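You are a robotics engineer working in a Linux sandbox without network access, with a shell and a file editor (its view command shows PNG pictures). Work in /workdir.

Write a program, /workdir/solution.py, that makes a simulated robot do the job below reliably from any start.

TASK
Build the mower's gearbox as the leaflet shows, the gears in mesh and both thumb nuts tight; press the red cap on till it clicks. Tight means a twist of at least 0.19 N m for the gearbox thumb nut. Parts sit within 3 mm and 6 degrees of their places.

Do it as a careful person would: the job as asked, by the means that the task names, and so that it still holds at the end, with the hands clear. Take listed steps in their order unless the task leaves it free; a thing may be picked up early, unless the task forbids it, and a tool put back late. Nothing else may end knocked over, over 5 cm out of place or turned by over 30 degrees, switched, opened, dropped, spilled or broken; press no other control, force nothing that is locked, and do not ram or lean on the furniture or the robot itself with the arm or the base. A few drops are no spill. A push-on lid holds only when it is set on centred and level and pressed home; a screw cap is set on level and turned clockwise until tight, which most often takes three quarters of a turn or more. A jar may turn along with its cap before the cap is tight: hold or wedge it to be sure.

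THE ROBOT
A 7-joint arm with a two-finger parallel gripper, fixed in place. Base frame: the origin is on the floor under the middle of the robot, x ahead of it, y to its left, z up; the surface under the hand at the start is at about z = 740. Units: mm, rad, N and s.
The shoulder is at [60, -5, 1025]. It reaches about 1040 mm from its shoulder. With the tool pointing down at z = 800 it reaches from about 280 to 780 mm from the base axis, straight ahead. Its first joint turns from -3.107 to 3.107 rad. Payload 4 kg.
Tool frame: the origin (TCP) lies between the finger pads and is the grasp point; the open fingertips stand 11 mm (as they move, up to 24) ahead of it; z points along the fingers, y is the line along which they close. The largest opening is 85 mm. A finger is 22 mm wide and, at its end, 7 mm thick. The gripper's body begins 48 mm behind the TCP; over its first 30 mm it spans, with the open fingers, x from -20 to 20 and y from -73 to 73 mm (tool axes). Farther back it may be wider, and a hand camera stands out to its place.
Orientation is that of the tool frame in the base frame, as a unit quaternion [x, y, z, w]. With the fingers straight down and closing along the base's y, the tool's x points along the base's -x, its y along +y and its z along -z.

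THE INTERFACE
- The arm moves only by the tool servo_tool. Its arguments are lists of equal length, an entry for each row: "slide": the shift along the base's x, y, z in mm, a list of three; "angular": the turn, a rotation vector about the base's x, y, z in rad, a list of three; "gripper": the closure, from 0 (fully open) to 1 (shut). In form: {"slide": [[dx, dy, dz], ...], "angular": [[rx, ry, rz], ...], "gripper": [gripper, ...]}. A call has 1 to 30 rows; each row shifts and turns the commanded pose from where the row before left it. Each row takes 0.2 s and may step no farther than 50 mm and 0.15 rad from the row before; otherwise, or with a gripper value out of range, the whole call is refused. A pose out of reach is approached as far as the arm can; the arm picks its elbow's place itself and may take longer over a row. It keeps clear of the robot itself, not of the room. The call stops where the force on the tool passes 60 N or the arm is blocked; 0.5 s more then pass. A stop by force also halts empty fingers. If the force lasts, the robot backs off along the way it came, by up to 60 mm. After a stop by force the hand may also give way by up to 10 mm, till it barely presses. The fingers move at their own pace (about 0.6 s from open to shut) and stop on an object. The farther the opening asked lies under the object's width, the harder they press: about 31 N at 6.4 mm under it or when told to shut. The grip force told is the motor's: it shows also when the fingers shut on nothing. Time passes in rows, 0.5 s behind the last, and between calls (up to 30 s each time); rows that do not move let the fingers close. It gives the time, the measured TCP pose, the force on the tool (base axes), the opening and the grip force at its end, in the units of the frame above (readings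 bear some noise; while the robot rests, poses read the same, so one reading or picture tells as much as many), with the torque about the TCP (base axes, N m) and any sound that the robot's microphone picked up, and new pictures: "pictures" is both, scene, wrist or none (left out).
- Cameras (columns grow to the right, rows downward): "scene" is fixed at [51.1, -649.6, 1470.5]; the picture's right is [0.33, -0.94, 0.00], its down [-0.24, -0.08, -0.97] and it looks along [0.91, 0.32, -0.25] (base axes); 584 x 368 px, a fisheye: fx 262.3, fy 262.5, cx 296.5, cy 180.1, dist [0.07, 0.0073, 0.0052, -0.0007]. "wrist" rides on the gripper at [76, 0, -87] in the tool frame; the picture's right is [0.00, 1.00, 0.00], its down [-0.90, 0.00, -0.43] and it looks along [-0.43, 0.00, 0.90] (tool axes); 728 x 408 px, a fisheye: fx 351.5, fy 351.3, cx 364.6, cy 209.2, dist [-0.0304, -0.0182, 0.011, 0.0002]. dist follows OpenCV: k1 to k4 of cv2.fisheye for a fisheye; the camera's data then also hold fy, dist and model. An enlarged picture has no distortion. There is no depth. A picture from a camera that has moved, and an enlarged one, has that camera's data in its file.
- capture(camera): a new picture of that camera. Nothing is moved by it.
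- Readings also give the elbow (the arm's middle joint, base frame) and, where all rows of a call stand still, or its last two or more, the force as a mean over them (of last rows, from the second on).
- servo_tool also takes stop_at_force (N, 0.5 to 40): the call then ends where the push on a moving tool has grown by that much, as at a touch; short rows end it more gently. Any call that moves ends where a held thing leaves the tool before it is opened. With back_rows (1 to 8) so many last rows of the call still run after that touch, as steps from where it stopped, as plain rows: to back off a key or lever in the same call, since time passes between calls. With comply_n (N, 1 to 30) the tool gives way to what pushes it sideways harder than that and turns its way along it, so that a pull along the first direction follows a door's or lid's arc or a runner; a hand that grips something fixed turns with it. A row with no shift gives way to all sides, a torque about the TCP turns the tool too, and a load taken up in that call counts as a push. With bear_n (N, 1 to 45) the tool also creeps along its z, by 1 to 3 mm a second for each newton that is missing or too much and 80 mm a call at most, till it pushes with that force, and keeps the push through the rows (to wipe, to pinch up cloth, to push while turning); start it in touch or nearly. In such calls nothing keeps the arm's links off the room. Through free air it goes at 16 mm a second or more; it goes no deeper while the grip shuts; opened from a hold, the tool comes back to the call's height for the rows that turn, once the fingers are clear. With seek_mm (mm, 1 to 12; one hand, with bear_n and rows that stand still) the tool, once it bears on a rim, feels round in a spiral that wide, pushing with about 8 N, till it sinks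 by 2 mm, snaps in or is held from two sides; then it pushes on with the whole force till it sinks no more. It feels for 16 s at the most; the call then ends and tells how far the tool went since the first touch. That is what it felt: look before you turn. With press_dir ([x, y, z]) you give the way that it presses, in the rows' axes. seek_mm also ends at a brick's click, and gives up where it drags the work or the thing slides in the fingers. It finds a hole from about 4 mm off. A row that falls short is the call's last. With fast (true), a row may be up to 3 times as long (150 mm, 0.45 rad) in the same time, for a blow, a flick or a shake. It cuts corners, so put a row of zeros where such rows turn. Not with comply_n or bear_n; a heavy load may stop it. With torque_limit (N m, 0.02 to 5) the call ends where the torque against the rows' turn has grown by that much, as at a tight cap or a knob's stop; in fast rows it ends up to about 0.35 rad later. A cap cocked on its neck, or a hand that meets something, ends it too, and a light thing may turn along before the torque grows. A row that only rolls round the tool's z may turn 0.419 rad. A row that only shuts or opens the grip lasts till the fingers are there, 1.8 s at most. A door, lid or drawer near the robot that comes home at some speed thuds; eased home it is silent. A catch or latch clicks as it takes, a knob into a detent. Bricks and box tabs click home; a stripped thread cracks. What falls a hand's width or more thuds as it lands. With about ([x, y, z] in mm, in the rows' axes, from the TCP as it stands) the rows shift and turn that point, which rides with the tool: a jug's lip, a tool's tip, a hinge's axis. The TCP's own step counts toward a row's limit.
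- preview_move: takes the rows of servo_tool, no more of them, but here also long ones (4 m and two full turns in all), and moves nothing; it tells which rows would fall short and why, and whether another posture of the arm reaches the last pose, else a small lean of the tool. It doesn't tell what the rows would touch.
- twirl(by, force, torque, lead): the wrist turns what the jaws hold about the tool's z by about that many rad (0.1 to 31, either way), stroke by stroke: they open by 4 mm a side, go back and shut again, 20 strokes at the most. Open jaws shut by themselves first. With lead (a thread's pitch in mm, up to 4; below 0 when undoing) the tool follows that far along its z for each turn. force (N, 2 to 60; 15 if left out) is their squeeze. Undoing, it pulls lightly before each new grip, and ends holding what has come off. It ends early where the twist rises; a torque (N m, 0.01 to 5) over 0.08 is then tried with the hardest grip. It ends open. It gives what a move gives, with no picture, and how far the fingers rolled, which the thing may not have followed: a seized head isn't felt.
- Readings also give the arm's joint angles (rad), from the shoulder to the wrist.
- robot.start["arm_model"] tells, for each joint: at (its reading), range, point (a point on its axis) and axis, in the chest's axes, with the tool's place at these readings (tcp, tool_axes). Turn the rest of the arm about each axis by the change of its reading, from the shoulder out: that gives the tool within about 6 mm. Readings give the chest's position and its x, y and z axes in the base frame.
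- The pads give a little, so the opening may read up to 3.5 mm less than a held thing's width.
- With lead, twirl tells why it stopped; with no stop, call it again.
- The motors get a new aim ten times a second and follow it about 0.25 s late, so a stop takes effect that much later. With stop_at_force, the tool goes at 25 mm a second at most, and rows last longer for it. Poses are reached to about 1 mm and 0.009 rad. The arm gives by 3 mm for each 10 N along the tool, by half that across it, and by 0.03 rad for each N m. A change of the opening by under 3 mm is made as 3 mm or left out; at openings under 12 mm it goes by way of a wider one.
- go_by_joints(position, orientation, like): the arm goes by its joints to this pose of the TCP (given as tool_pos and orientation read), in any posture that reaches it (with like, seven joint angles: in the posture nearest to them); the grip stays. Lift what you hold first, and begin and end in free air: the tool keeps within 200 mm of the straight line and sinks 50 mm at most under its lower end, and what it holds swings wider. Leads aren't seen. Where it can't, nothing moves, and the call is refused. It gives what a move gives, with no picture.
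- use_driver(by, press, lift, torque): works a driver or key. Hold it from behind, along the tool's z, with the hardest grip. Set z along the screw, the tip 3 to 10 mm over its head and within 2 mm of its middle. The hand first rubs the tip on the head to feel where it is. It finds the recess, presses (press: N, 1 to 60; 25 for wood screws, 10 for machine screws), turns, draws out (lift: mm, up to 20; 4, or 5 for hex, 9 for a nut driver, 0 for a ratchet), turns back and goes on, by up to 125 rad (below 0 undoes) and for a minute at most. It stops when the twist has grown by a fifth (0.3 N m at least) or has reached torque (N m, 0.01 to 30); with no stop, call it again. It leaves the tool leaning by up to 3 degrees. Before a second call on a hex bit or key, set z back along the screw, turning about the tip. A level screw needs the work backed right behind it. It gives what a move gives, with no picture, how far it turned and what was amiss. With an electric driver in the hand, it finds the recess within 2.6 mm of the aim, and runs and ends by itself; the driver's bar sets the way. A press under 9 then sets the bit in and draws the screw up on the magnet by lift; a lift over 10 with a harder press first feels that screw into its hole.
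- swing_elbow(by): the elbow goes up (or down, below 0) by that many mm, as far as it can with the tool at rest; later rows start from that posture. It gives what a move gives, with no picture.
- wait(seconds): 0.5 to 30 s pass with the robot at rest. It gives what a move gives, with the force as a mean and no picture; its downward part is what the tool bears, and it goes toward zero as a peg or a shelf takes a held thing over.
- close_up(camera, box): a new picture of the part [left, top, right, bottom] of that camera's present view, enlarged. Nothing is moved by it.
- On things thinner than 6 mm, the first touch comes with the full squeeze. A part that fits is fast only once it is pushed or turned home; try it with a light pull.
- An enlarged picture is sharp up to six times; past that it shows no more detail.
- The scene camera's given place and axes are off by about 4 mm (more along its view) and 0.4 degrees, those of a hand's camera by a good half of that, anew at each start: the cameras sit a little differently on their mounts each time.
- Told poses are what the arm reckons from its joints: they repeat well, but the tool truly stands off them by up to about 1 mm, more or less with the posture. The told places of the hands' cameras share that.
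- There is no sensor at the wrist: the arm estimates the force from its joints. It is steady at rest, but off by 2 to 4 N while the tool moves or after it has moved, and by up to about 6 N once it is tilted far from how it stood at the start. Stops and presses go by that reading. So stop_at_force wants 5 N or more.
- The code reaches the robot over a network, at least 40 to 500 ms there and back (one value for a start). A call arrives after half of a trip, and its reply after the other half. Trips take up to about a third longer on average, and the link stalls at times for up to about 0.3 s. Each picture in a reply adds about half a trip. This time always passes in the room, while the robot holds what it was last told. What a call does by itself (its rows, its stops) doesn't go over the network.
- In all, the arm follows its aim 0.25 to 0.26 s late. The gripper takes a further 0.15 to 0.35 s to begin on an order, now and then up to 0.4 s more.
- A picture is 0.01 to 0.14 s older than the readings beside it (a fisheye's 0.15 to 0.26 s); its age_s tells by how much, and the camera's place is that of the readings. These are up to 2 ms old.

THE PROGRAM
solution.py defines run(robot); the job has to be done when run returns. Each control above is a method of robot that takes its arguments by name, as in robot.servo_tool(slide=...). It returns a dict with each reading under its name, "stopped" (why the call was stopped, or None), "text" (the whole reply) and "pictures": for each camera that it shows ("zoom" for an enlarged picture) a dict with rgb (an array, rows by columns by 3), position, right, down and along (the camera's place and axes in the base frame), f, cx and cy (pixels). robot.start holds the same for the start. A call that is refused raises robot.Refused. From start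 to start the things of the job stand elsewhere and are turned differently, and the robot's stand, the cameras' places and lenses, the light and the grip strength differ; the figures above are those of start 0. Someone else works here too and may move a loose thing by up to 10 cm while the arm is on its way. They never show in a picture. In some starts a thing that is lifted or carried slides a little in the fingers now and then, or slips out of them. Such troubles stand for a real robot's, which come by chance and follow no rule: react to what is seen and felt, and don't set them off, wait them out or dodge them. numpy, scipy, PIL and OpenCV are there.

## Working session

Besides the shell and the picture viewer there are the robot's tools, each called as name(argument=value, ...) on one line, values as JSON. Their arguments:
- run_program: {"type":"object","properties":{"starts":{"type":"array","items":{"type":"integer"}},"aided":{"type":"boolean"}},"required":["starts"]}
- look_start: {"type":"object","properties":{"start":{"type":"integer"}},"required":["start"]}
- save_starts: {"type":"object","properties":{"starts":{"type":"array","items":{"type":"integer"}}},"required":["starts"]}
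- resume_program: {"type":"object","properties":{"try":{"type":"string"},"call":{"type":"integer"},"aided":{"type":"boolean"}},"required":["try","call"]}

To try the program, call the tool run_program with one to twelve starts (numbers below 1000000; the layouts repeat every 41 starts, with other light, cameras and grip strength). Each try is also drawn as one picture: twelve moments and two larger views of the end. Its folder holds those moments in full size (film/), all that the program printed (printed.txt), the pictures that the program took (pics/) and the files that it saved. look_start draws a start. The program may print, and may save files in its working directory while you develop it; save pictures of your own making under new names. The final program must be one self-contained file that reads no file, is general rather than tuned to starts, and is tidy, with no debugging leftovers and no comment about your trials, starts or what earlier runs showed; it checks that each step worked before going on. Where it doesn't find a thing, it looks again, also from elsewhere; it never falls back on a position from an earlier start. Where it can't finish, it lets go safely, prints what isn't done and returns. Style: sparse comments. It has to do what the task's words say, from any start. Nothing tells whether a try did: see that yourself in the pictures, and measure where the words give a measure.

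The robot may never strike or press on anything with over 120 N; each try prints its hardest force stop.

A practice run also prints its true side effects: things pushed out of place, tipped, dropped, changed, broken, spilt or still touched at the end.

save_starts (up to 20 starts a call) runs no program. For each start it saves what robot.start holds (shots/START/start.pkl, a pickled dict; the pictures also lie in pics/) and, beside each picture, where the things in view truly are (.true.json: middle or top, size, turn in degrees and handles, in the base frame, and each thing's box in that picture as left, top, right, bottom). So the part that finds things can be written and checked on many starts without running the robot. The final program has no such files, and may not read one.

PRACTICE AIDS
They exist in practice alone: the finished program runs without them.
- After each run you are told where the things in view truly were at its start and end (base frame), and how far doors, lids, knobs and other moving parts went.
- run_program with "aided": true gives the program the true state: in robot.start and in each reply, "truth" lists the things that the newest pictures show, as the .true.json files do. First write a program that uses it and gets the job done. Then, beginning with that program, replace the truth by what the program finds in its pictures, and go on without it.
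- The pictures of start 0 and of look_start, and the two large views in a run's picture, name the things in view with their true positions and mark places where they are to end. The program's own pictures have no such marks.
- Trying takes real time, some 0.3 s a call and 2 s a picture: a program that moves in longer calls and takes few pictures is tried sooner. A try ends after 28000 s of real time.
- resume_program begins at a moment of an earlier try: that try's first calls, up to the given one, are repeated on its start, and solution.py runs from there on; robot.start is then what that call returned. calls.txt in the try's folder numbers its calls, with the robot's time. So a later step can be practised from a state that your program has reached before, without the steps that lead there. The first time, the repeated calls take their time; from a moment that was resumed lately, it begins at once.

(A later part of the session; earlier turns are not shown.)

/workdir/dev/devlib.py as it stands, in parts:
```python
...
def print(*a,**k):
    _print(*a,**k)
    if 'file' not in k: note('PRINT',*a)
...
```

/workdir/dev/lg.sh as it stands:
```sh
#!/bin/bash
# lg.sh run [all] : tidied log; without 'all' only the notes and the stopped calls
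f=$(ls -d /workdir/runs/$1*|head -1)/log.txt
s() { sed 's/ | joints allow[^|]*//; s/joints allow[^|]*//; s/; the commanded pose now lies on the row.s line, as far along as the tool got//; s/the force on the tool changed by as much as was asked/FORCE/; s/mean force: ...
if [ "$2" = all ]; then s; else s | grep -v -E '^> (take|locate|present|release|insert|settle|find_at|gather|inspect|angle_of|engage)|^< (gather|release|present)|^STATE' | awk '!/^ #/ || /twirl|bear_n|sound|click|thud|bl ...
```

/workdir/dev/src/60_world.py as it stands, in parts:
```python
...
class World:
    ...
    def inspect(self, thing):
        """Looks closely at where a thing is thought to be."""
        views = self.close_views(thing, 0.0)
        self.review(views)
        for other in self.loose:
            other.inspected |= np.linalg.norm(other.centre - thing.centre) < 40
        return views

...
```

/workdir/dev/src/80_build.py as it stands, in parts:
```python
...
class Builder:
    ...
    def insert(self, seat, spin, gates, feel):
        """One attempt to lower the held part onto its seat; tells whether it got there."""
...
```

```bash
cd /workdir && dev/lg.sh 039_start58 all | awk '/DROP input/{f=1} f' | grep -v -E "^ #" | grep -E "^<|PRINT|DROP|^!" | cut -c1-230 | head -60
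```

```text
DROP input shaft [ 24. 3. 945.] row 21 of 26
! insert Lost('the input shaft slipped out of the fingers')
PRINT Trouble: the input shaft slipped out of the fingers.
< find_at None 10s
< settle False 10s
< examine None <thumb nut [-116.5 -220.7 752. ] tilt 78 trust 0.60> no truth 9s
< examine None <thumb nut [-234.1 -193.3 752.2] tilt 78 trust 0.70> no truth 9s
< hunt [<input shaft [ 70.3 -17. 785.6] tilt 103 trust 0.28> <input shaft [ 23.6 -17. 785.6] tilt 103 trust 0.28> <input shaft [ 44.8 8.5 785.6] tilt 103 trust 0.27>] 6s
< examine None <input shaft [ 94.9 -18.1 791.6] tilt 85 trust 0.09> true [ 49.2 28.2 785. ] tilt 103 z [745.0, 825.0] yaw -66 12s
< examine None <input shaft [ 25.1 4.5 790.8] tilt 90 trust 0.09> true [ 49.2 28.2 785. ] tilt 103 z [745.0, 825.0] yaw -66 9s
< examine None <input shaft [ 46.4 9.8 796.5] tilt 75 trust 0.13> true [ 49.2 28.2 785. ] tilt 103 z [745.0, 825.0] yaw -66 9s
< hunt [<input shaft [ 34.2 40.3 803.9] tilt 60 trust 0.22>] 6s
< examine None <input shaft [ 47.8 39.7 803.9] tilt 60 trust 0.32> true [ 49.2 28.2 785. ] tilt 103 z [745.0, 825.0] yaw -66 12s
< overview [v125 v126 v127 v128 v129 v130] 29s
< hunt [<input shaft [ 63.9 14.9 824. ] tilt 0 trust 0.38> <input shaft [-237.3 61.6 794. ] tilt 0 trust 0.35> <input shaft [199.7 -23.4 785.6] tilt 103 trust 0.32>] 48s
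< examine None <input shaft [ 60. 14. 824.] tilt 0 trust 0.18> true [ 49.2 28.2 785. ] tilt 103 z [745.0, 825.0] yaw -66 21s
< examine None <input shaft [-224.4 58.1 755.6] tilt 103 trust 0.10> true [ 49.2 28.2 785. ] tilt 103 z [745.0, 825.0] yaw -66 12s
< examine None <input shaft [199.1 -20.2 785.7] tilt 103 trust 0.10> true [ 49.2 28.2 785. ] tilt 103 z [745.0, 825.0] yaw -66 9s
< hunt [<input shaft [ 32.1 42.4 803.9] tilt 60 trust 0.38> <input shaft [ 55.5 31.8 803.9] tilt 60 trust 0.32> <input shaft [ 38.5 31.8 803.9] tilt 60 trust 0.31>] 84s
< examine None <input shaft [ 36.6 66.8 811.9] tilt 60 trust 0.20> true [ 49.2 28.2 785. ] tilt 103 z [745.0, 825.0] yaw -66 18s
< examine None <input shaft [ 55.5 35.4 803.9] tilt 60 trust 0.29> true [ 49.2 28.2 785. ] tilt 103 z [745.0, 825.0] yaw -66 14s
< examine None <input shaft [ 35.3 35.3 817.1] tilt 32 trust 0.29> true [ 49.2 28.2 785. ] tilt 103 z [745.0, 825.0] yaw -66 14s
< circuit [v147 v148 v149 v150 v151 v152] 29s
< hunt [<input shaft [ 49.1 33.9 785.6] tilt 103 trust 0.32> <input shaft [100. 21.2 785.6] tilt 103 trust 0.31> <input shaft [ 32.1 0. 785.6] tilt 103 trust 0.28>] 80s
< examine None <input shaft [ 49.5 32.9 785.6] tilt 103 trust 0.35> true [ 49.2 28.2 785. ] tilt 103 z [745.0, 825.0] yaw -66 18s
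< examine None <input shaft [ 99.1 24.6 785.6] tilt 103 trust 0.13> true [ 49.2 28.2 785. ] tilt 103 z [745.0, 825.0] yaw -66 17s
< examine None <input shaft [ 33.9 3.5 785.6] tilt 103 trust 0.05> true [ 49.2 28.2 785. ] tilt 103 z [745.0, 825.0] yaw -66 10s
< hunt [<input shaft [ 17.3 -31.8 803.9] tilt 60 trust 0.35> <input shaft [ 74.6 33.9 803.9] tilt 60 trust 0.28> <input shaft [182.7 -19.1 803.9] tilt 60 trust 0.25>] 52s
< examine None <input shaft [ 22.7 -31.5 804. ] tilt 60 trust 0.10> true [ 49.2 28.2 785. ] tilt 103 z [745.0, 825.0] yaw -66 16s
< examine None <input shaft [ 76.8 30. 804. ] tilt 60 trust 0.17> true [ 49.2 28.2 785. ] tilt 103 z [745.0, 825.0] yaw -66 13s
< examine None <input shaft [182.7 -17.3 803.9] tilt 60 trust 0.15> true [ 49.2 28.2 785. ] tilt 103 z [745.0, 825.0] yaw -66 15s
< overview [v168 v169 v170 v171 v172 v173] 27s
< hunt [<input shaft [ 63.9 14.9 824. ] tilt 0 trust 0.36> <input shaft [ 70.3 8.5 785.6] tilt 103 trust 0.34> <input shaft [117. 25.5 824. ] tilt 0 trust 0.30>] 67s
< examine None <input shaft [ 70.6 15.2 824. ] tilt 0 trust 0.17> true [ 49.2 28.2 785. ] tilt 103 z [745.0, 825.0] yaw -66 21s
< examine None <input shaft [ 70.7 10.5 796.7] tilt 76 trust 0.12> true [ 49.2 28.2 785. ] tilt 103 z [745.0, 825.0] yaw -66 12s
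< examine None <input shaft [113. 5.3 789.9] tilt 88 trust 0.08> true [ 49.2 28.2 785. ] tilt 103 z [745.0, 825.0] yaw -66 15s
< hunt [<input shaft [ 38.5 31.8 803.9] tilt 60 trust 0.40> <input shaft [ 55.5 31.8 803.9] tilt 60 trust 0.27> <input shaft [-224.6 40.4 773.9] tilt 60 trust 0.25>] 72s
< examine None <input shaft [ 37.4 3.3 796.2] tilt 107 trust 0.10> true [ 49.2 28.2 785. ] tilt 103 z [745.0, 825.0] yaw -66 18s
< examine None <input shaft [ 56.3 35.2 803.9] tilt 60 trust 0.24> true [ 49.2 28.2 785. ] tilt 103 z [745.0, 825.0] yaw -66 17s
< examine None <input shaft [-209.4 40.4 755.6] tilt 103 trust 0.16> true [ 49.2 28.2 785. ] tilt 103 z [745.0, 825.0] yaw -66 9s
< gather [] 840s
< hunt [<input shaft [ 74.5 0. 785.6] tilt 103 trust 0.40> <input shaft [ 32.1 38.2 785.6] tilt 103 trust 0.30> <input shaft [-135.5 -159.1 794. ] tilt 0 trust 0.26>] 138s
< examine None <input shaft [ 74.3 -1. 785.6] tilt 103 trust 0.07> true [ 49.2 28.2 785. ] tilt 103 z [745.0, 825.0] yaw -66 16s
< examine None <input shaft [ 29.8 37.4 785.6] tilt 103 trust 0.10> true [ 49.2 28.2 785. ] tilt 103 z [745.0, 825.0] yaw -66 15s
< examine None <input shaft [-154.8 -164.8 792.2] tilt 157 trust 0.15> true [ 49.2 28.2 785. ] tilt 103 z [745.0, 825.0] yaw -66 11s
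< hunt [<input shaft [-411.2 57.4 773.9] tilt 60 trust 0.36> <input shaft [-409.1 12.8 773.9] tilt 60 trust 0.33> <input shaft [-400.6 0.1 773.9] tilt 60 trust 0.29>] 143s
< examine None <input shaft [-406.8 40.7 787.4] tilt 34 trust 0.13> true [ 49.2 28.2 785. ] tilt 103 z [745.0, 825.0] yaw -66 18s
< examine None <input shaft [-409.4 38.8 761.7] tilt 94 trust 0.16> true [ 49.2 28.2 785. ] tilt 103 z [745.0, 825.0] yaw -66 12s
< examine None <input shaft [-400.4 10.6 783.1] tilt 38 trust 0.11> true [ 49.2 28.2 785. ] tilt 103 z [745.0, 825.0] yaw -66 13s
< overview [v219 v220 v221 v222 v223 v224] 27s
< hunt [<input shaft [ 63.9 14.9 824. ] tilt 0 trust 0.38> <input shaft [ 70.3 8.5 785.6] tilt 103 trust 0.34> <input shaft [ 47. 23.3 785.6] tilt 103 trust 0.32>] 67s
< examine None <input shaft [ 74.1 17.7 798.4] tilt 90 trust 0.23> true [ 49.2 28.2 785. ] tilt 103 z [745.0, 825.0] yaw -66 21s
< examine None <input shaft [ 50.3 9.7 796.3] tilt 74 trust 0.13> true [ 49.2 28.2 785. ] tilt 103 z [745.0, 825.0] yaw -66 11s
< examine None <input shaft [ 49.6 27.2 785.6] tilt 103 trust 0.38> true [ 49.2 28.2 785. ] tilt 103 z [745.0, 825.0] yaw -66 14s
< hunt [<input shaft [ 38.5 31.8 803.9] tilt 60 trust 0.36> <input shaft [-243.7 -275.7 773.9] tilt 60 trust 0.25> <input shaft [ 8.8 2.1 811.9] tilt 60 trust 0.24>] 92s
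< examine None <input shaft [ 55.7 43.4 811.9] tilt 60 trust 0.27> true [ 49.2 28.2 785. ] tilt 103 z [745.0, 825.0] yaw -66 21s
< examine None <input shaft [-245.7 -290.7 773.9] tilt 60 trust 0.08> true [ 49.2 28.2 785. ] tilt 103 z [745.0, 825.0] yaw -66 14s
< examine None <input shaft [ 26.1 3.8 790.8] tilt 86 trust 0.14> true [ 49.2 28.2 785. ] tilt 103 z [745.0, 825.0] yaw -66 19s
< circuit [v241 v242 v243 v244 v245 v246] 27s
< hunt [<input shaft [ 49.1 29.7 785.6] tilt 103 trust 0.41> <input shaft [ 27.9 0. 785.6] tilt 103 trust 0.26> <input shaft [155.2 21.2 824. ] tilt 0 trust 0.24>] 60s
```

```bash
cd /workdir && cat dev/src/80_build.py
```

```text
# ---------------------------------------------------------------- the build

class Seat:
    """Where a part belongs in the housing's axes, the height at which it first meets something, and how far
    the hand may lean while it fits the part."""

    def __init__(self, kind, u, v, z, mouth, lean=0.27):
        self.kind, self.place, self.z, self.mouth, self.lean = kind, vec(u, v, z), z, mouth, lean


SEATS = [Seat("bushing", AXLES[0], 0, 756, 770), Seat("bushing", AXLES[3], 0, 756, 770),
         Seat("dowel pin", *DOWELS[0], 815, 826, 0.75), Seat("dowel pin", *DOWELS[1], 815, 826, 0.75),
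         Seat("plain shaft", AXLES[1], 0, 754, 770, 0.75), Seat("plain shaft", AXLES[2], 0, 754, 770, 0.75),
         Seat("output shaft", AXLES[3], 0, 756, 778, 0.5), Seat("input shaft", AXLES[0], 0, 756, 778, 0.75),
         Seat("short spacer", AXLES[1], 0, 770, 834), Seat("long spacer", AXLES[2], 0, 770, 834),
         Seat("double gear", AXLES[1], 0, 779, 834), Seat("double gear", AXLES[2], 0, 792, 834),
         Seat("bronze gear", AXLES[3], 0, 804.5, 836),
         Seat("long spacer", AXLES[1], 0, 803, 834), Seat("short spacer", AXLES[2], 0, 816, 834),
         Seat("cover", 0, 0, 826, 864, 0.5),
         Seat("thumb nut", STUDS[0], 0, 831, STUD_Z, 0), Seat("thumb nut", STUDS[1], 0, 831, STUD_Z, 0),
         Seat("pulley", AXLES[0], 0, 836, 864), Seat("red cap", AXLES[0], 0, 855, 864)]
HEX_SHAFTS = {"bronze gear": ("output shaft", 822.5), "pulley": ("input shaft", 852.6)}
NUDGES = vec(0, 1, -1, 2, -2, 3) / 6
PITCH, TIGHT, TIGHT_ENOUGH = 1.25, 0.3, 0.24
TRIES = 7


def persist(step, tries):
    """Runs step(again) until it works."""
    for attempt in range(tries):
        try:
            return step(attempt > 0)
        except Exception as trouble:
            print(f"Trouble: {trouble}.")
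    raise Failed(f"a step failed {tries} times")


class Builder:
    def __init__(self, world):
        self.world, self.arm, self.pilot = world, world.arm, world.pilot
        self.gripper = Gripper(world)
        self.porter = Porter(world, self.gripper)
        self.tried, self.tight = None, False

    def pose_of(self, seat):
        return self.world.housing.pose @ Pose(seat.place)

    def angle_of(self, thing, lines, count):
        """The turn of a fitted part's teeth or flats, in the housing's axes."""
        others, views = self.world.others(thing), []
        for side in (0, 1.2, -1.2):
            top = thing.pose(UP * lines[0][:, 2].max())
            views.append(self.pilot.view_from(top, 160, 32, self.arm.azimuth(top) + side + SIDES, 0.3))
            pose = refine(views, thing.model, thing.pose, vec(1, 1, 0.5, 0.003, 0.003, 1e-4), 1.5, others)
            angle, contrast = phase(views, Thing(thing.kind, pose), lines, count, others)
            if contrast > 0.15:
                break
        return angle + thing.pose.yaw - self.world.housing.pose.yaw

    def gates(self, seat):
        """What the part must be turned to on its way down: (its flats or teeth, their count, their angle, the
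        height at which they meet their mates)."""
        model, gates = MODELS[seat.kind], []
        if seat.kind in HEX_SHAFTS:
            kind, z = HEX_SHAFTS[seat.kind]
            shaft = next(thing for thing in self.world.fixed if thing.kind == kind)
            gates.append((model.hex_edges(), 6, self.angle_of(shaft, shaft.model.hex_edges(), 6), z))
        if "gear" in seat.kind:
            mate = [thing for thing in self.world.fixed if thing.model.teeth][-1]
            pinion = wrap(self.angle_of(mate, mate.model.tooth_edges(-1), 12), PI / 6)
            gates.append((model.tooth_edges(0), 28, PI / 28 - pinion * 12 / 28, seat.z + 11.3))
        return gates

    def present(self, seat, spin):
        """Brings the held part over its seat; gives the seat's pose as the camera sees it from there, and that view."""
        gripper, housing, pose = self.gripper, self.world.housing, self.pose_of(seat)
        gripper.carry(raised(pose, max(seat.mouth + 15, RIM_Z + 6), spin))
        view = self.arm.look(gripper.carried(gripper.foot) - 25 * UP, 100)
        gripper.sight(view)
        others = self.world.others(housing) + [gripper.held]

        def place(x):
            return housing.pose.turned(UP * x[3], pose.p).moved(x[:3])

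        x, support = fit([view], visible_edges(housing.model, others, 2), place, np.zeros(4), (1.5, 1.5, 0.5, 0.002),
                         (10, 6, 4, 2, 2))
        return pose.moved(x[:3] * (1, 1, 0) * (support > 0.25)), view

    def lower(self, pose, z, force=12):
        self.gripper.move(raised(pose, z), 2.0, stop_at_force=force)

    def descend(self, pose, z, past, feel, force=12):
        """Lowers the part towards z; if it is caught before a height and may feel for its way in, lets it.
        Gives its pose if it got past that height."""
        gripper = self.gripper
        self.lower(pose, z, force)
        if gripper.height > past and feel:
            self.arm.bear_down(8, seek_mm=3)
            gripper.check_held()
            shift = (gripper.carried(gripper.foot) - pose(gripper.foot)) * (1, 1, 0)
            if np.linalg.norm(shift) > 4.5:
                return None
            pose = pose.moved(shift)
            if gripper.height > z + 8:
                self.lower(pose, z, force)
        if gripper.height > past:
            gripper.look_at_held()
        return pose if gripper.height <= past else None

    def engage(self, pose, period, z):
        """Takes the part past the height where its teeth or flats meet their mates, turning it a little when they catch."""
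        gripper = self.gripper
        for nudge in NUDGES * period:
            aim = raised(pose, z + 2, nudge)
            if gripper.height < z + 1:
                gripper.move(raised(gripper.carried, z + 2), 2.0)
            gripper.move(aim, 2.0, stop_at_force=12)
            self.lower(aim, z - 7)
            if gripper.height < z - 3.5:
                return aim
        return None

    def insert(self, seat, spin, gates, feel):
        """One attempt to lower the held part onto its seat; tells whether it got there."""
        gripper = self.gripper
        self.arm.clicked = False
        base, view = self.present(seat, spin)
        aims = [angle - phase([view], gripper.held, lines, count)[0] for lines, count, angle, _ in gates]
        if gates:
            spin += wrap(aims[0] - spin, 2 * PI / gates[0][1])
        pose = raised(base, seat.mouth + 4, spin)
        gripper.move(pose, 5.0, stop_at_force=10)
        if seat.kind == "thumb nut":
            return bool(self.descend(pose, seat.z, seat.mouth + 1, False, 6))
        if seat.kind == "red cap":
            pose = self.descend(pose, seat.z - 8, seat.z + 4, feel, 6)
            if pose:
                self.arm.bear_down(22)
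            return bool(pose)
        if gates:
            pose = self.descend(pose, gates[0][3] + 2, seat.mouth - 4, feel)
        for aim, (_, count, _, z) in zip(aims, gates):
            pose = pose and self.engage(raised(pose, z, wrap(aim - pose.yaw + base.yaw, 2 * PI / count)), 2 * PI / count, z)
        if seat.kind == "cover":
            pose = self.descend(pose, 846, seat.mouth - 6, feel)
        return bool(pose and self.descend(pose, seat.z - 8, seat.z + 3.5, feel) and gripper.height > seat.z - 5)

    def place(self, seat):
        gripper = self.gripper
        gates = self.gates(seat)
        spin = self.porter.fetch(seat.kind, self.pose_of(seat), seat.lean)
        self.tried, self.tight = seat, False
        for attempt in range(3):
            if self.insert(seat, spin, gates, feel=attempt > 0):
                if seat.kind == "thumb nut":
                    gripper.held = None
                    self.screw()
                else:
                    gripper.release()
                gripper.back_off()
                return
            gripper.move(gripper.carried.moved(UP * (seat.mouth + 10 - gripper.height)), 3.0)
        raise Failed(f"the {seat.kind} did not go into its place")

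    def find_at(self, seat, from_here=False):
        """The part, if it stands at or over its seat."""
        model, pose = MODELS[seat.kind], self.pose_of(seat)
        centre, radius = pose(model.centre), np.clip(0.5 * model.size + 15, 35, 170)
        shifts = grid(span(1, 0.5), span(1, 0.5), span(2, 1))
        freedom = vec(0.7, 0.7, 1.5, 0.005, 0.005, 0.002)
        views = []
        for side in [None] * from_here + [0.0, 1.3, -1.3]:
            if side is None:
                views.append(self.arm.look(centre, radius))
            else:
                views.append(self.pilot.view_from(centre, max(3 * radius, 170), radius, self.arm.azimuth(centre) + side + SIDES, 0.45))
            found = [search(views, model, [raised(pose, z)], shifts, 1.0, self.world.fixed, freedom)
                     for z in np.arange(seat.z, seat.mouth + 3, 4)]
            trust, best = max(found, key=lambda f: f[0] * (1.0 if f[1].p[2] < seat.z + 2.5 else 0.85))
            if trust > (LIKELY + SURE) / 2 and (len(views) > 1 or from_here and best.p[2] < seat.z + 2.5):
                break
        return Thing(seat.kind, best, trust) if trust > 0.9 * LIKELY else None

    def screw(self):
        """Turns the nut between the fingers until it has held the torque twice in a row."""
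        lowest, firm = self.arm.pose.p[2] - 13, 0
        for _ in range(9):
            stopped = self.arm.call("twirl", by=12, force=20, torque=TIGHT, lead=PITCH) or ""
            slipping = re.search(r"at about ([\d.]+) N m", stopped)
            firm = firm + 1 if "torque asked" in stopped or slipping and float(slipping[1]) >= TIGHT_ENOUGH else 0
            if firm == 2 or "nothing" in stopped or self.arm.pose.p[2] < lowest:
                break
        self.tight = firm == 2

    def hand_over(self, part, hold):
        """The hand's pose for a hold on a part that stands on its seat's axis."""
        _, pose, _ = Site(self.world, part, spins(part.pose)).best(hold)
        if pose is None:
            raise Failed(f"the hand has no room at the {part.kind}")
        return pose @ hold.pose.moved(self.gripper.middle).inv

    def tighten(self, seat, nut):
        """Goes on turning the nut until it sits on the cover and holds the torque."""
        arm, hold = self.arm, holds("thumb nut")[0]
        for attempt in range(4):
            if self.tight and nut.pose.p[2] < seat.z + 3.5:
                return
            if attempt > 1 and nut.pose.p[2] > seat.mouth - 4:
                self.world.loose.append(nut)
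                raise Failed("the thumb nut did not take its thread")
            nut.pose = raised(self.pose_of(seat), nut.pose.p[2])
            tool = self.hand_over(nut, hold)
            self.pilot.travel(tool.moved(UP * 40), hold.width + 13)
            arm.go(tool, 4.0, stop_at_force=8)
            if not arm.is_at(tool, 3):
                raise Failed("the fingers did not get down to the thumb nut")
            self.screw()
            self.gripper.back_off()
            nut = self.find_at(seat)
            if not nut:
                self.world.lost_at.append(self.pose_of(seat).p)
                raise Lost("the thumb nut fell off its stud")
        raise Failed("the thumb nut did not get tight")

    def press_cap(self, seat, cap):
        """Presses on the cap with the shut fingertips."""
        tool = self.hand_over(cap, holds("red cap")[0])
        tool = Pose(self.pose_of(seat).p * (1, 1, 0) + UP * (cap.pose.p[2] + cap.model.height + fingertip(0)), facing(tool.yaw))
        self.pilot.travel(tool.moved(UP * 30), 0)
        self.arm.go(tool.moved(UP * -8), 2.0, stop_at_force=6)
        for force in (20, 32, 44):
            if not self.arm.clicked:
                self.arm.bear_down(force)
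        self.gripper.back_off()

    def settle(self, seat, from_here=False):
        """Checks that the part is in its place and finishes fitting it."""
        part = self.find_at(seat, from_here)
        if part and seat.kind == "red cap" and not self.arm.clicked:
            self.press_cap(seat, part)
            part = self.find_at(seat)
        if not part:
            return False
        self.world.loose = [thing for thing in self.world.loose if thing not in self.world.collides(part)]
        if seat.kind == "thumb nut":
            self.tighten(seat, part)
        elif part.pose.p[2] > seat.z + 2.5:
            self.world.loose.append(part)
            return False
        part.pose = self.pose_of(seat)
        self.world.fixed.append(part)
        return True

    def recover(self):
        self.gripper.back_off()
        if self.gripper.held:
            self.porter.put_back()

    def install(self, seat, again):
        if again:
            self.recover()
            if self.tried is seat and self.settle(seat):
                return
            self.world.gather(seat.kind, self.world.unfitted(seat.kind))
        self.place(seat)
        if not self.settle(seat, from_here=True):
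            self.world.lost_at.append(self.pose_of(seat).p)
            raise Lost(f"the {seat.kind} did not stay in its place")

    def withdraw(self):
        """Leaves the hand empty, open and clear of the work."""
        with suppress(Failed):
            persist(lambda again: self.recover(), 2)
        if self.gripper.held:
            self.arm.shift(UP * (BENCH_Z - self.gripper.height), 2.0, stop_at_force=6)
            self.gripper.release()
            self.gripper.back_off()
        self.arm.set_opening(FULL_OPENING)
        self.gripper.back_off()


def run(robot):
    world = World(Arm(robot))
    builder = Builder(world)
    to_do = list(SEATS)
    try:
        persist(lambda again: world.take_stock(), 3)
        while to_do:
            persist(partial(builder.install, to_do[0]), TRIES)
            to_do.pop(0)
        print("The gearbox is built.")
    except Failed as trouble:
        print(f"Stopped, as {trouble}. Not fitted: {', '.join(seat.kind for seat in to_do)}.")
    builder.withdraw()
```

```bash
cd /workdir && for d in runs/0[23][0-8]_* runs/029_*; do [ -f $d/log.txt ] || continue; if grep -q "DROP" $d/log.txt; then continue; fi; awk -v r=$(basename $d) '/^> take/{n++} /^PRINT Trouble.*slipped/{printf "%s take#%d %s; ", r, n, $0}' $d/log.txt | sed 's/PRINT Trouble: the //g; s/ slipped out of the fingers.//g'; done | tr ';' '\n' | sort -t_ -k2 | uniq | head -80
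```

```text
 
 021_start0 take#16 cover
 021_start0 take#23 pulley
020_start0 take#3 dowel pin
 021_start10 take#18 short spacer
 030_start17 take#22 thumb nut
 031_start19 take#2 bushing
 031_start19 take#20 thumb nut
 031_start19 take#24 thumb nut
 031_start21 take#24 thumb nut
 031_start21 take#30 pulley
 031_start21 take#8 input shaft
 033_start25 take#1 bushing
 033_start25 take#18 thumb nut
 033_start29 take#20 thumb nut
 035_start45 take#5 plain shaft
 038_start54 take#21 thumb nut
 038_start54 take#22 thumb nut
 038_start54 take#26 pulley
 038_start55 take#21 thumb nut
 034_start7 take#1 bushing
 029_start7 take#2 dowel pin
 022_start7 take#4 dowel pin
 030_start9 take#21 pulley
 022_start9 take#7 output shaft
 022_start9 take#8 output shaft
```

```bash
cd /workdir && for r in 039_start58 039_start59 039_start64; do echo "## $r"; dev/lg.sh $r all | grep -n -E "DROP|PRINT" | cut -c1-120; done
```

```text
## 039_start58
161:PRINT Trouble: the fingers did not close on the bushing as they should.
473:DROP plain shaft [119. -0. 956.] row 12 of 16
475:PRINT Trouble: the plain shaft slipped out of the fingers.
752:DROP output shaft [146. 9. 922.] row 14 of 19
754:PRINT Trouble: the output shaft slipped out of the fingers.
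890:DROP input shaft [ 24. 3. 945.] row 21 of 26
892:PRINT Trouble: the input shaft slipped out of the fingers.
1745:PRINT Trouble: the thumb nut slipped out of the fingers.
## 039_start59
330:PRINT Trouble: the dowel pin slipped out of the fingers.
459:DROP plain shaft [139. 24. 957.] row 17 of 29
461:PRINT Trouble: the plain shaft slipped out of the fingers.
1184:DROP bronze gear [181. -0. 904.] row 26 of 30
1186:PRINT Trouble: the bronze gear slipped out of the fingers.
1692:PRINT Trouble: the thumb nut slipped out of the fingers.
2563:PRINT Trouble: the thumb nut slipped out of the fingers.
## 039_start64
158:PRINT Trouble: the bushing is no longer where it was.
452:DROP plain shaft [140. 2. 957.] row 24 of 30
454:PRINT Trouble: the plain shaft slipped out of the fingers.
776:DROP input shaft [ 450. -113. 945.] row 10 of 40
778:PRINT Trouble: the input shaft slipped out of the fingers.
842:PRINT Trouble: the input shaft slipped out of the fingers.
1173:DROP double gear [-168. -29. 938.] row 5 of 18
1175:PRINT Trouble: the double gear slipped out of the fingers.
1345:DROP double gear [-212. -34. 938.] row 3 of 24
1347:PRINT Trouble: the double gear slipped out of the fingers.
1481:DROP bronze gear [309. -91. 904.] row 10 of 29
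1483:PRINT Trouble: the bronze gear slipped out of the fingers.
2272:DROP cover [103. -78. 940.] row 3 of 9
2274:PRINT Trouble: the cover slipped out of the fingers.
2385:PRINT Trouble: the thumb nut slipped out of the fingers.
2576:DROP thumb nut [247. -0. 915.] row 27 of 35
2578:PRINT Trouble: the thumb nut slipped out of the fingers.
2711:PRINT Trouble: the pulley slipped out of the fingers.
2848:PRINT The gearbox is built.
```

```bash
cd /workdir && dev/lg.sh 039_start58 all | sed -n 1728,1745p | cut -c1-200; echo; dev/lg.sh 039_start59 all | sed -n 1680,1692p | cut -c1-200; echo;  dev/lg.sh 039_start59 all | sed -n 2553,2563p | cut -c1-200; echo; dev/lg.sh 039_start64 all | sed -n 828,842p | cut -c1-200; echo; dev/lg.sh 038_start54 all | grep -B7 "PRINT Trouble" | cut -c1-200
```

```text
< locate None <thumb nut [-116.9 -220.8 751.8] tilt 79 trust 0.65> no truth 0s
 #1198 t2915 1 rows [ 0.1 0. -7.9] [0.4 0. 0.1] g0.51 -> [-111.7 -229.6 819.3] F [0.2, -1.2, 0.6] w 41.7 0.0 
 #1199 t2918 10 rows [ 0.2 0.6 -47.1] [-0.3 -0. 0.1] g0.51 {'stop_at_force': 8} -> [-112.2 -228.8 772. ] F [0.1, -1.5, 0.2] w 41.7 0.0 
 #1200 t2919 wait {'seconds': 0.5} -> [-112.2 -228.6 772.3] F [0.2, -1.6, 0.1] w 41.7 0.1 
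 #1201 look v286 [-117. -221. 752.]
> locate <thumb nut [-116.9 -220.8 751.8] tilt 79 trust 0.65> [v286]
< locate None <thumb nut [-116.3 -220.4 752.4] tilt 79 trust 0.65> no truth 0s
 #1202 t2920 1 rows [ 0.7 -0.5 0.8] [-0.3 -0.1 0. ] g0.51 {'stop_at_force': 8} -> [-111.2 -227.9 773.3] F [0.9, -1.7, -1.2] w 41.7 0.0 
 #1203 t2922 3 rows [0. 0. 0.] [0. 0. 0.] g1.00 -> [-111.5 -228.6 772.5] F [0.8, -1.9, -0.8] w 26.0 39.0 
 #1204 t2924 5 rows [ 0. 0. 25.] [-0. 0. -0.] g1.00 -> [-111.4 -227.8 798. ] F [1.0, -0.6, -0.4] w 26.0 38.9 
< take None <thumb nut [-116.4 -220.2 752.7] tilt 79 trust 0.65> no truth 7s
 #1205 t2928 15 rows [-23.8 224.6 35. ] [ -0. 0.6 -81.4] g1.00 -> [-287.2 -86. 832.6] F [0.4, -1.7, 0.0] w 22.7 1.8 
 #1206 t2929 7 rows [ 0.3 0.1 -30.1] [ 0.2 0. -0.3] g1.00 -> [-287.1 -86.3 832.9] F [0.2, -1.9, 0.2] w 0.0 28.6 | stopped in row 1: the held thing left the tool; the commanded pose is now the measured
! put_aside Lost('the thumb nut slipped out of the fingers')
! clear Lost('the thumb nut slipped out of the fingers')
! uncover Lost('the thumb nut slipped out of the fingers')
! fetch Lost('the thumb nut slipped out of the fingers')
PRINT Trouble: the thumb nut slipped out of the fingers.

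 #1053 look v240 [-190. -44. 752.]
> locate <thumb nut [-190.2 -44.1 752.3] tilt 79 trust 0.63> [v240]
< locate None <thumb nut [-189.5 -44.8 752.7] tilt 79 trust 0.63> true [-245.1 127.8 752. ] tilt 79 z [736.0, 768.0] yaw 148 0s
 #1054 t2309 1 rows [-0.8 -0.3 0.9] [0.2 0.3 0.2] g0.51 {'stop_at_force': 8} -> [-176.7 -54.1 772.8] F [0.5, 1.0, 0.1] w 41.6 0.1 
 #1055 t2311 3 rows [0. 0. 0.] [0. 0. 0.] g1.00 -> [-176.7 -54.1 772.7] F [0.3, 1.1, 0.1] w 25.9 42.7 
 #1056 t2313 5 rows [ 0. 0. 25.] [ 0. -0. 0.] g1.00 -> [-176.7 -54.2 797.8] F [0.2, 0.7, -0.8] w 25.9 43.0 
< take None <thumb nut [-189.4 -44.8 752.8] tilt 79 trust 0.63> true [-245.1 127.8 752. ] tilt 79 z [736.0, 768.0] yaw 148 9s
 #1057 t2314 29 rows [133.6 34.9 70. ] [-43.7 64. 49.6] g1.00 -> [-176.5 -54.5 849.6] F [1.0, 1.2, -1.0] w 0.0 32.0 | stopped in row 3: the held thing left the tool; the commanded pose is now the meas
! put_aside Lost('the thumb nut slipped out of the fingers')
! clear Lost('the thumb nut slipped out of the fingers')
! uncover Lost('the thumb nut slipped out of the fingers')
! fetch Lost('the thumb nut slipped out of the fingers')
PRINT Trouble: the thumb nut slipped out of the fingers.

< locate None <thumb nut [-190.5 -43.6 752.6] tilt 79 trust 0.61> true [-299.6 39.4 756. ] tilt 0 z [740.0, 772.0] yaw 31 0s
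 #1753 t3727 1 rows [-0.2 -0.7 -1. ] [ 0.2 -1.2 -0. ] g0.51 {'stop_at_force': 8} -> [-178.9 -53.4 771.3] F [0.9, -0.4, -1.0] w 41.6 0.2 
 #1754 t3729 3 rows [0. 0. 0.] [0. 0. 0.] g1.00 -> [-178.9 -54. 771.3] F [1.2, -0.9, 0.3] w 25.6 43.1 
 #1755 t3731 5 rows [ 0. 0. 25.] [ 0. -0. 0.] g1.00 -> [-179.1 -53.7 795.9] F [0.1, 0.1, -1.9] w 25.6 43.0 
< take None <thumb nut [-190.7 -43.5 752.4] tilt 79 trust 0.61> true [-299.6 39.4 756. ] tilt 0 z [740.0, 772.0] yaw 31 9s
 #1756 t3733 30 rows [ 80.8 -43.5 45.3] [-19.8 -62.7 152.4] g1.00 -> [-193.5 -36.8 844.7] F [-0.4, 0.7, 0.1] w 0.0 33.1 | stopped in row 11: the held thing left the tool; the commanded pose is now the
! put_aside Lost('the thumb nut slipped out of the fingers')
! clear Lost('the thumb nut slipped out of the fingers')
! uncover Lost('the thumb nut slipped out of the fingers')
! fetch Lost('the thumb nut slipped out of the fingers')
PRINT Trouble: the thumb nut slipped out of the fingers.

 #476 t1074 4 rows [ 0.3 0.2 -0.7] [ 0. -0.1 -0.3] g0.76 -> [ 372.6 -123. 829.3] F [-0.1, 0.3, 0.0] w 20.5 0.0 
 #477 look v102 [ 400. -135. 758.]
> locate <input shaft [ 400.1 -135.2 758.4] tilt 96 trust 0.68> [v102]
< locate None <input shaft [ 399.9 -135.2 758.3] tilt 97 trust 0.68> true [ 400.1 -135.2 758. ] tilt 96 z [725.0, 792.0] yaw 69 0s
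 #478 t1076 1 rows [-0.8 -0.4 -7.8] [-0.2 0.1 0.2] g0.76 -> [ 374.2 -124. 821.6] F [0.3, -0.2, 1.0] w 20.5 0.0 
 #479 t1078 10 rows [ 1.1 -0. -47.1] [-0.2 -0. -0.1] g0.76 {'stop_at_force': 8} -> [ 373.4 -122.9 774.1] F [0.2, 0.8, 2.0] w 20.5 0.1 
 #480 t1080 wait {'seconds': 0.5} -> [ 373.3 -122.8 774.4] F [0.2, 0.9, 2.0] w 20.5 0.0 
 #481 look v103 [ 400. -135. 758.]
> locate <input shaft [ 399.9 -135.2 758.3] tilt 97 trust 0.68> [v103]
< locate None <input shaft [ 399.5 -135.5 758.4] tilt 96 trust 0.68> true [ 400.1 -135.2 758. ] tilt 96 z [725.0, 792.0] yaw 69 0s
 #482 t1082 3 rows [0. 0. 0.] [0. 0. 0.] g1.00 -> [ 373.3 -123. 774.4] F [0.1, 1.0, 2.2] w 12.2 44.7 
 #483 t1084 5 rows [ 0. 0. 25.] [ 0. -0. -0.] g1.00 -> [ 373.5 -122.7 799.9] F [0.2, 1.3, -2.2] w 0.0 32.1 | stopped in row 5: the held thing left the tool; the commanded pose is now the measured one
! take Lost('the input shaft slipped out of the fingers')
! fetch Lost('the input shaft slipped out of the fingers')
PRINT Trouble: the input shaft slipped out of the fingers.

 #684 look v130 [-121. -201. 756.]
> locate <thumb nut [-120.6 -201.1 756. ] tilt 0 trust 0.41> [v130]
< locate None <thumb nut [-120.7 -201. 756. ] tilt 0 trust 0.41> no truth 0s
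 #685 t1319 3 rows [0. 0. 0.] [0. 0. 0.] g1.00 -> [-120.6 -201.6 784.7] F [-1.5, -1.8, -0.1] w 25.6 34.4 
 #686 t1321 5 rows [ 0. 0. 25.] [ 0. 0. -0.] g1.00 -> [-120.1 -201.5 809. ] F [-2.0, -2.3, -1.6] w 0.0 25.0 | stopped in row 5: the held thing left the tool; the commanded pose is now the measured one
! take Lost('the thumb nut slipped out of the fingers')
! fetch Lost('the thumb nut slipped out of the fingers')
PRINT Trouble: the thumb nut slipped out of the fingers.
--
 #702 look v134 [-123. -201. 756.]
> locate <thumb nut [-122.7 -200.7 756. ] tilt 0 trust 0.42> [v134]
< locate None <thumb nut [-122.5 -200.9 756. ] tilt 0 trust 0.42> no truth 0s
 #703 t1349 3 rows [0. 0. 0.] [0. 0. 0.] g1.00 -> [-123.3 -200.9 785.4] F [-0.8, -2.4, 0.6] w 25.6 35.3 
 #704 t1351 5 rows [ 0. 0. 25.] [ 0. -0. -0.] g1.00 -> [-122.5 -201.8 810.4] F [-0.5, -2.9, 0.2] w 0.0 27.4 | stopped in row 5: the held thing left the tool; the commanded pose is now the measured one
! take Lost('the thumb nut slipped out of the fingers')
! fetch Lost('the thumb nut slipped out of the fingers')
PRINT Trouble: the thumb nut slipped out of the fingers.
--
< fetch 0.00 19s
> insert pulley 0.00 [[[arr arr] 6 0.85 852.60]]
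> present pulley 0.00
 #816 t1968 20 rows [-243.3 445.4 175. ] [-0. 0.1 45.6] g1.00 -> [ 1.2 -0.1 962.2] F [1.2, -2.1, 0.2] w 0.0 24.7 
 #817 t1971 9 rows [ 0.3 0.4 -52.7] [-0. 0.4 -0.1] g1.00 -> [ 0.1 0.6 910.2] F [0.1, -3.0, 0.9] w 0.0 24.7 
! present Lost('the pulley slipped out of the fingers')
! insert Lost('the pulley slipped out of the fingers')
PRINT Trouble: the pulley slipped out of the fingers.
```

```bash
cd /workdir && cp -r dev/src dev/src_v5 && python - <<'E'
import sys; sys.path.insert(0,'/workdir/dev'); from ed import *
import inspect; print(inspect.signature(sub))
E
cat dev/ed.py | head -30; cat dev/mk.sh dev/mkres.sh dev/p6.py dev/p1.py
```

```text
(path, old, new)
def sub(path, old, new):
    s=open(path).read()
    assert s.count(old)==1, (s.count(old), path, old[:70])
    open(path,'w').write(s.replace(old,new))
def between(path, a, b, new):
    s=open(path).read()
    assert s.count(a)==1, (s.count(a), a)
    i=s.index(a); j=s.index(b,i+1) if b else len(s)
    open(path,'w').write(s[:i]+new+s[j:])
#!/bin/bash
# usage: mk.sh [extra files...]  -> solution.py
cd /workdir
first=1
: > solution.py
for f in dev/src/*.py "$@"; do
  [ $first = 1 ] || echo >> solution.py
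  first=0
  cat $f >> solution.py
done
python -m py_compile solution.py && wc -l solution.py
#!/bin/bash
# mkres.sh statefile script
cd /workdir
python -c "
import pickle,sys
s=pickle.load(open('$1','rb')); s=s.get('state',s); import base64,zlib; print('STATE=pickle.loads(zlib.decompress(base64.b64decode(%r)))'%base64.b64encode(zlib.compress(pickle.dumps(s)))); print('resume at call',s['nc'],file=sys.stderr)" > /tmp/res.py
dev/mk.sh dev/devlib.py /tmp/res.py $2
def run(robot):
    w,b=resume(robot); done=len(w.fixed)-2
    for seat in SEATS[done:done+NSEATS]: persist(partial(b.install,seat),TRIES)
NSEATS=1
_run=run
_take_stock=World.take_stock
def take_stock(w):
    _take_stock(w); save_state(w,'00')
    note('stock: missing',{k:n-len(w.of_kind(k)) for k,n in STOCK.items() if n!=len(w.of_kind(k))})
World.take_stock=take_stock
def run(robot):
    t=time.time(); _run(Rec(robot)); _print('calls',NC[0],'views',_n[0],'real %.0f'%(time.time()-t),'MB',__import__('resource').getrusage(0).ru_maxrss//1024)
```

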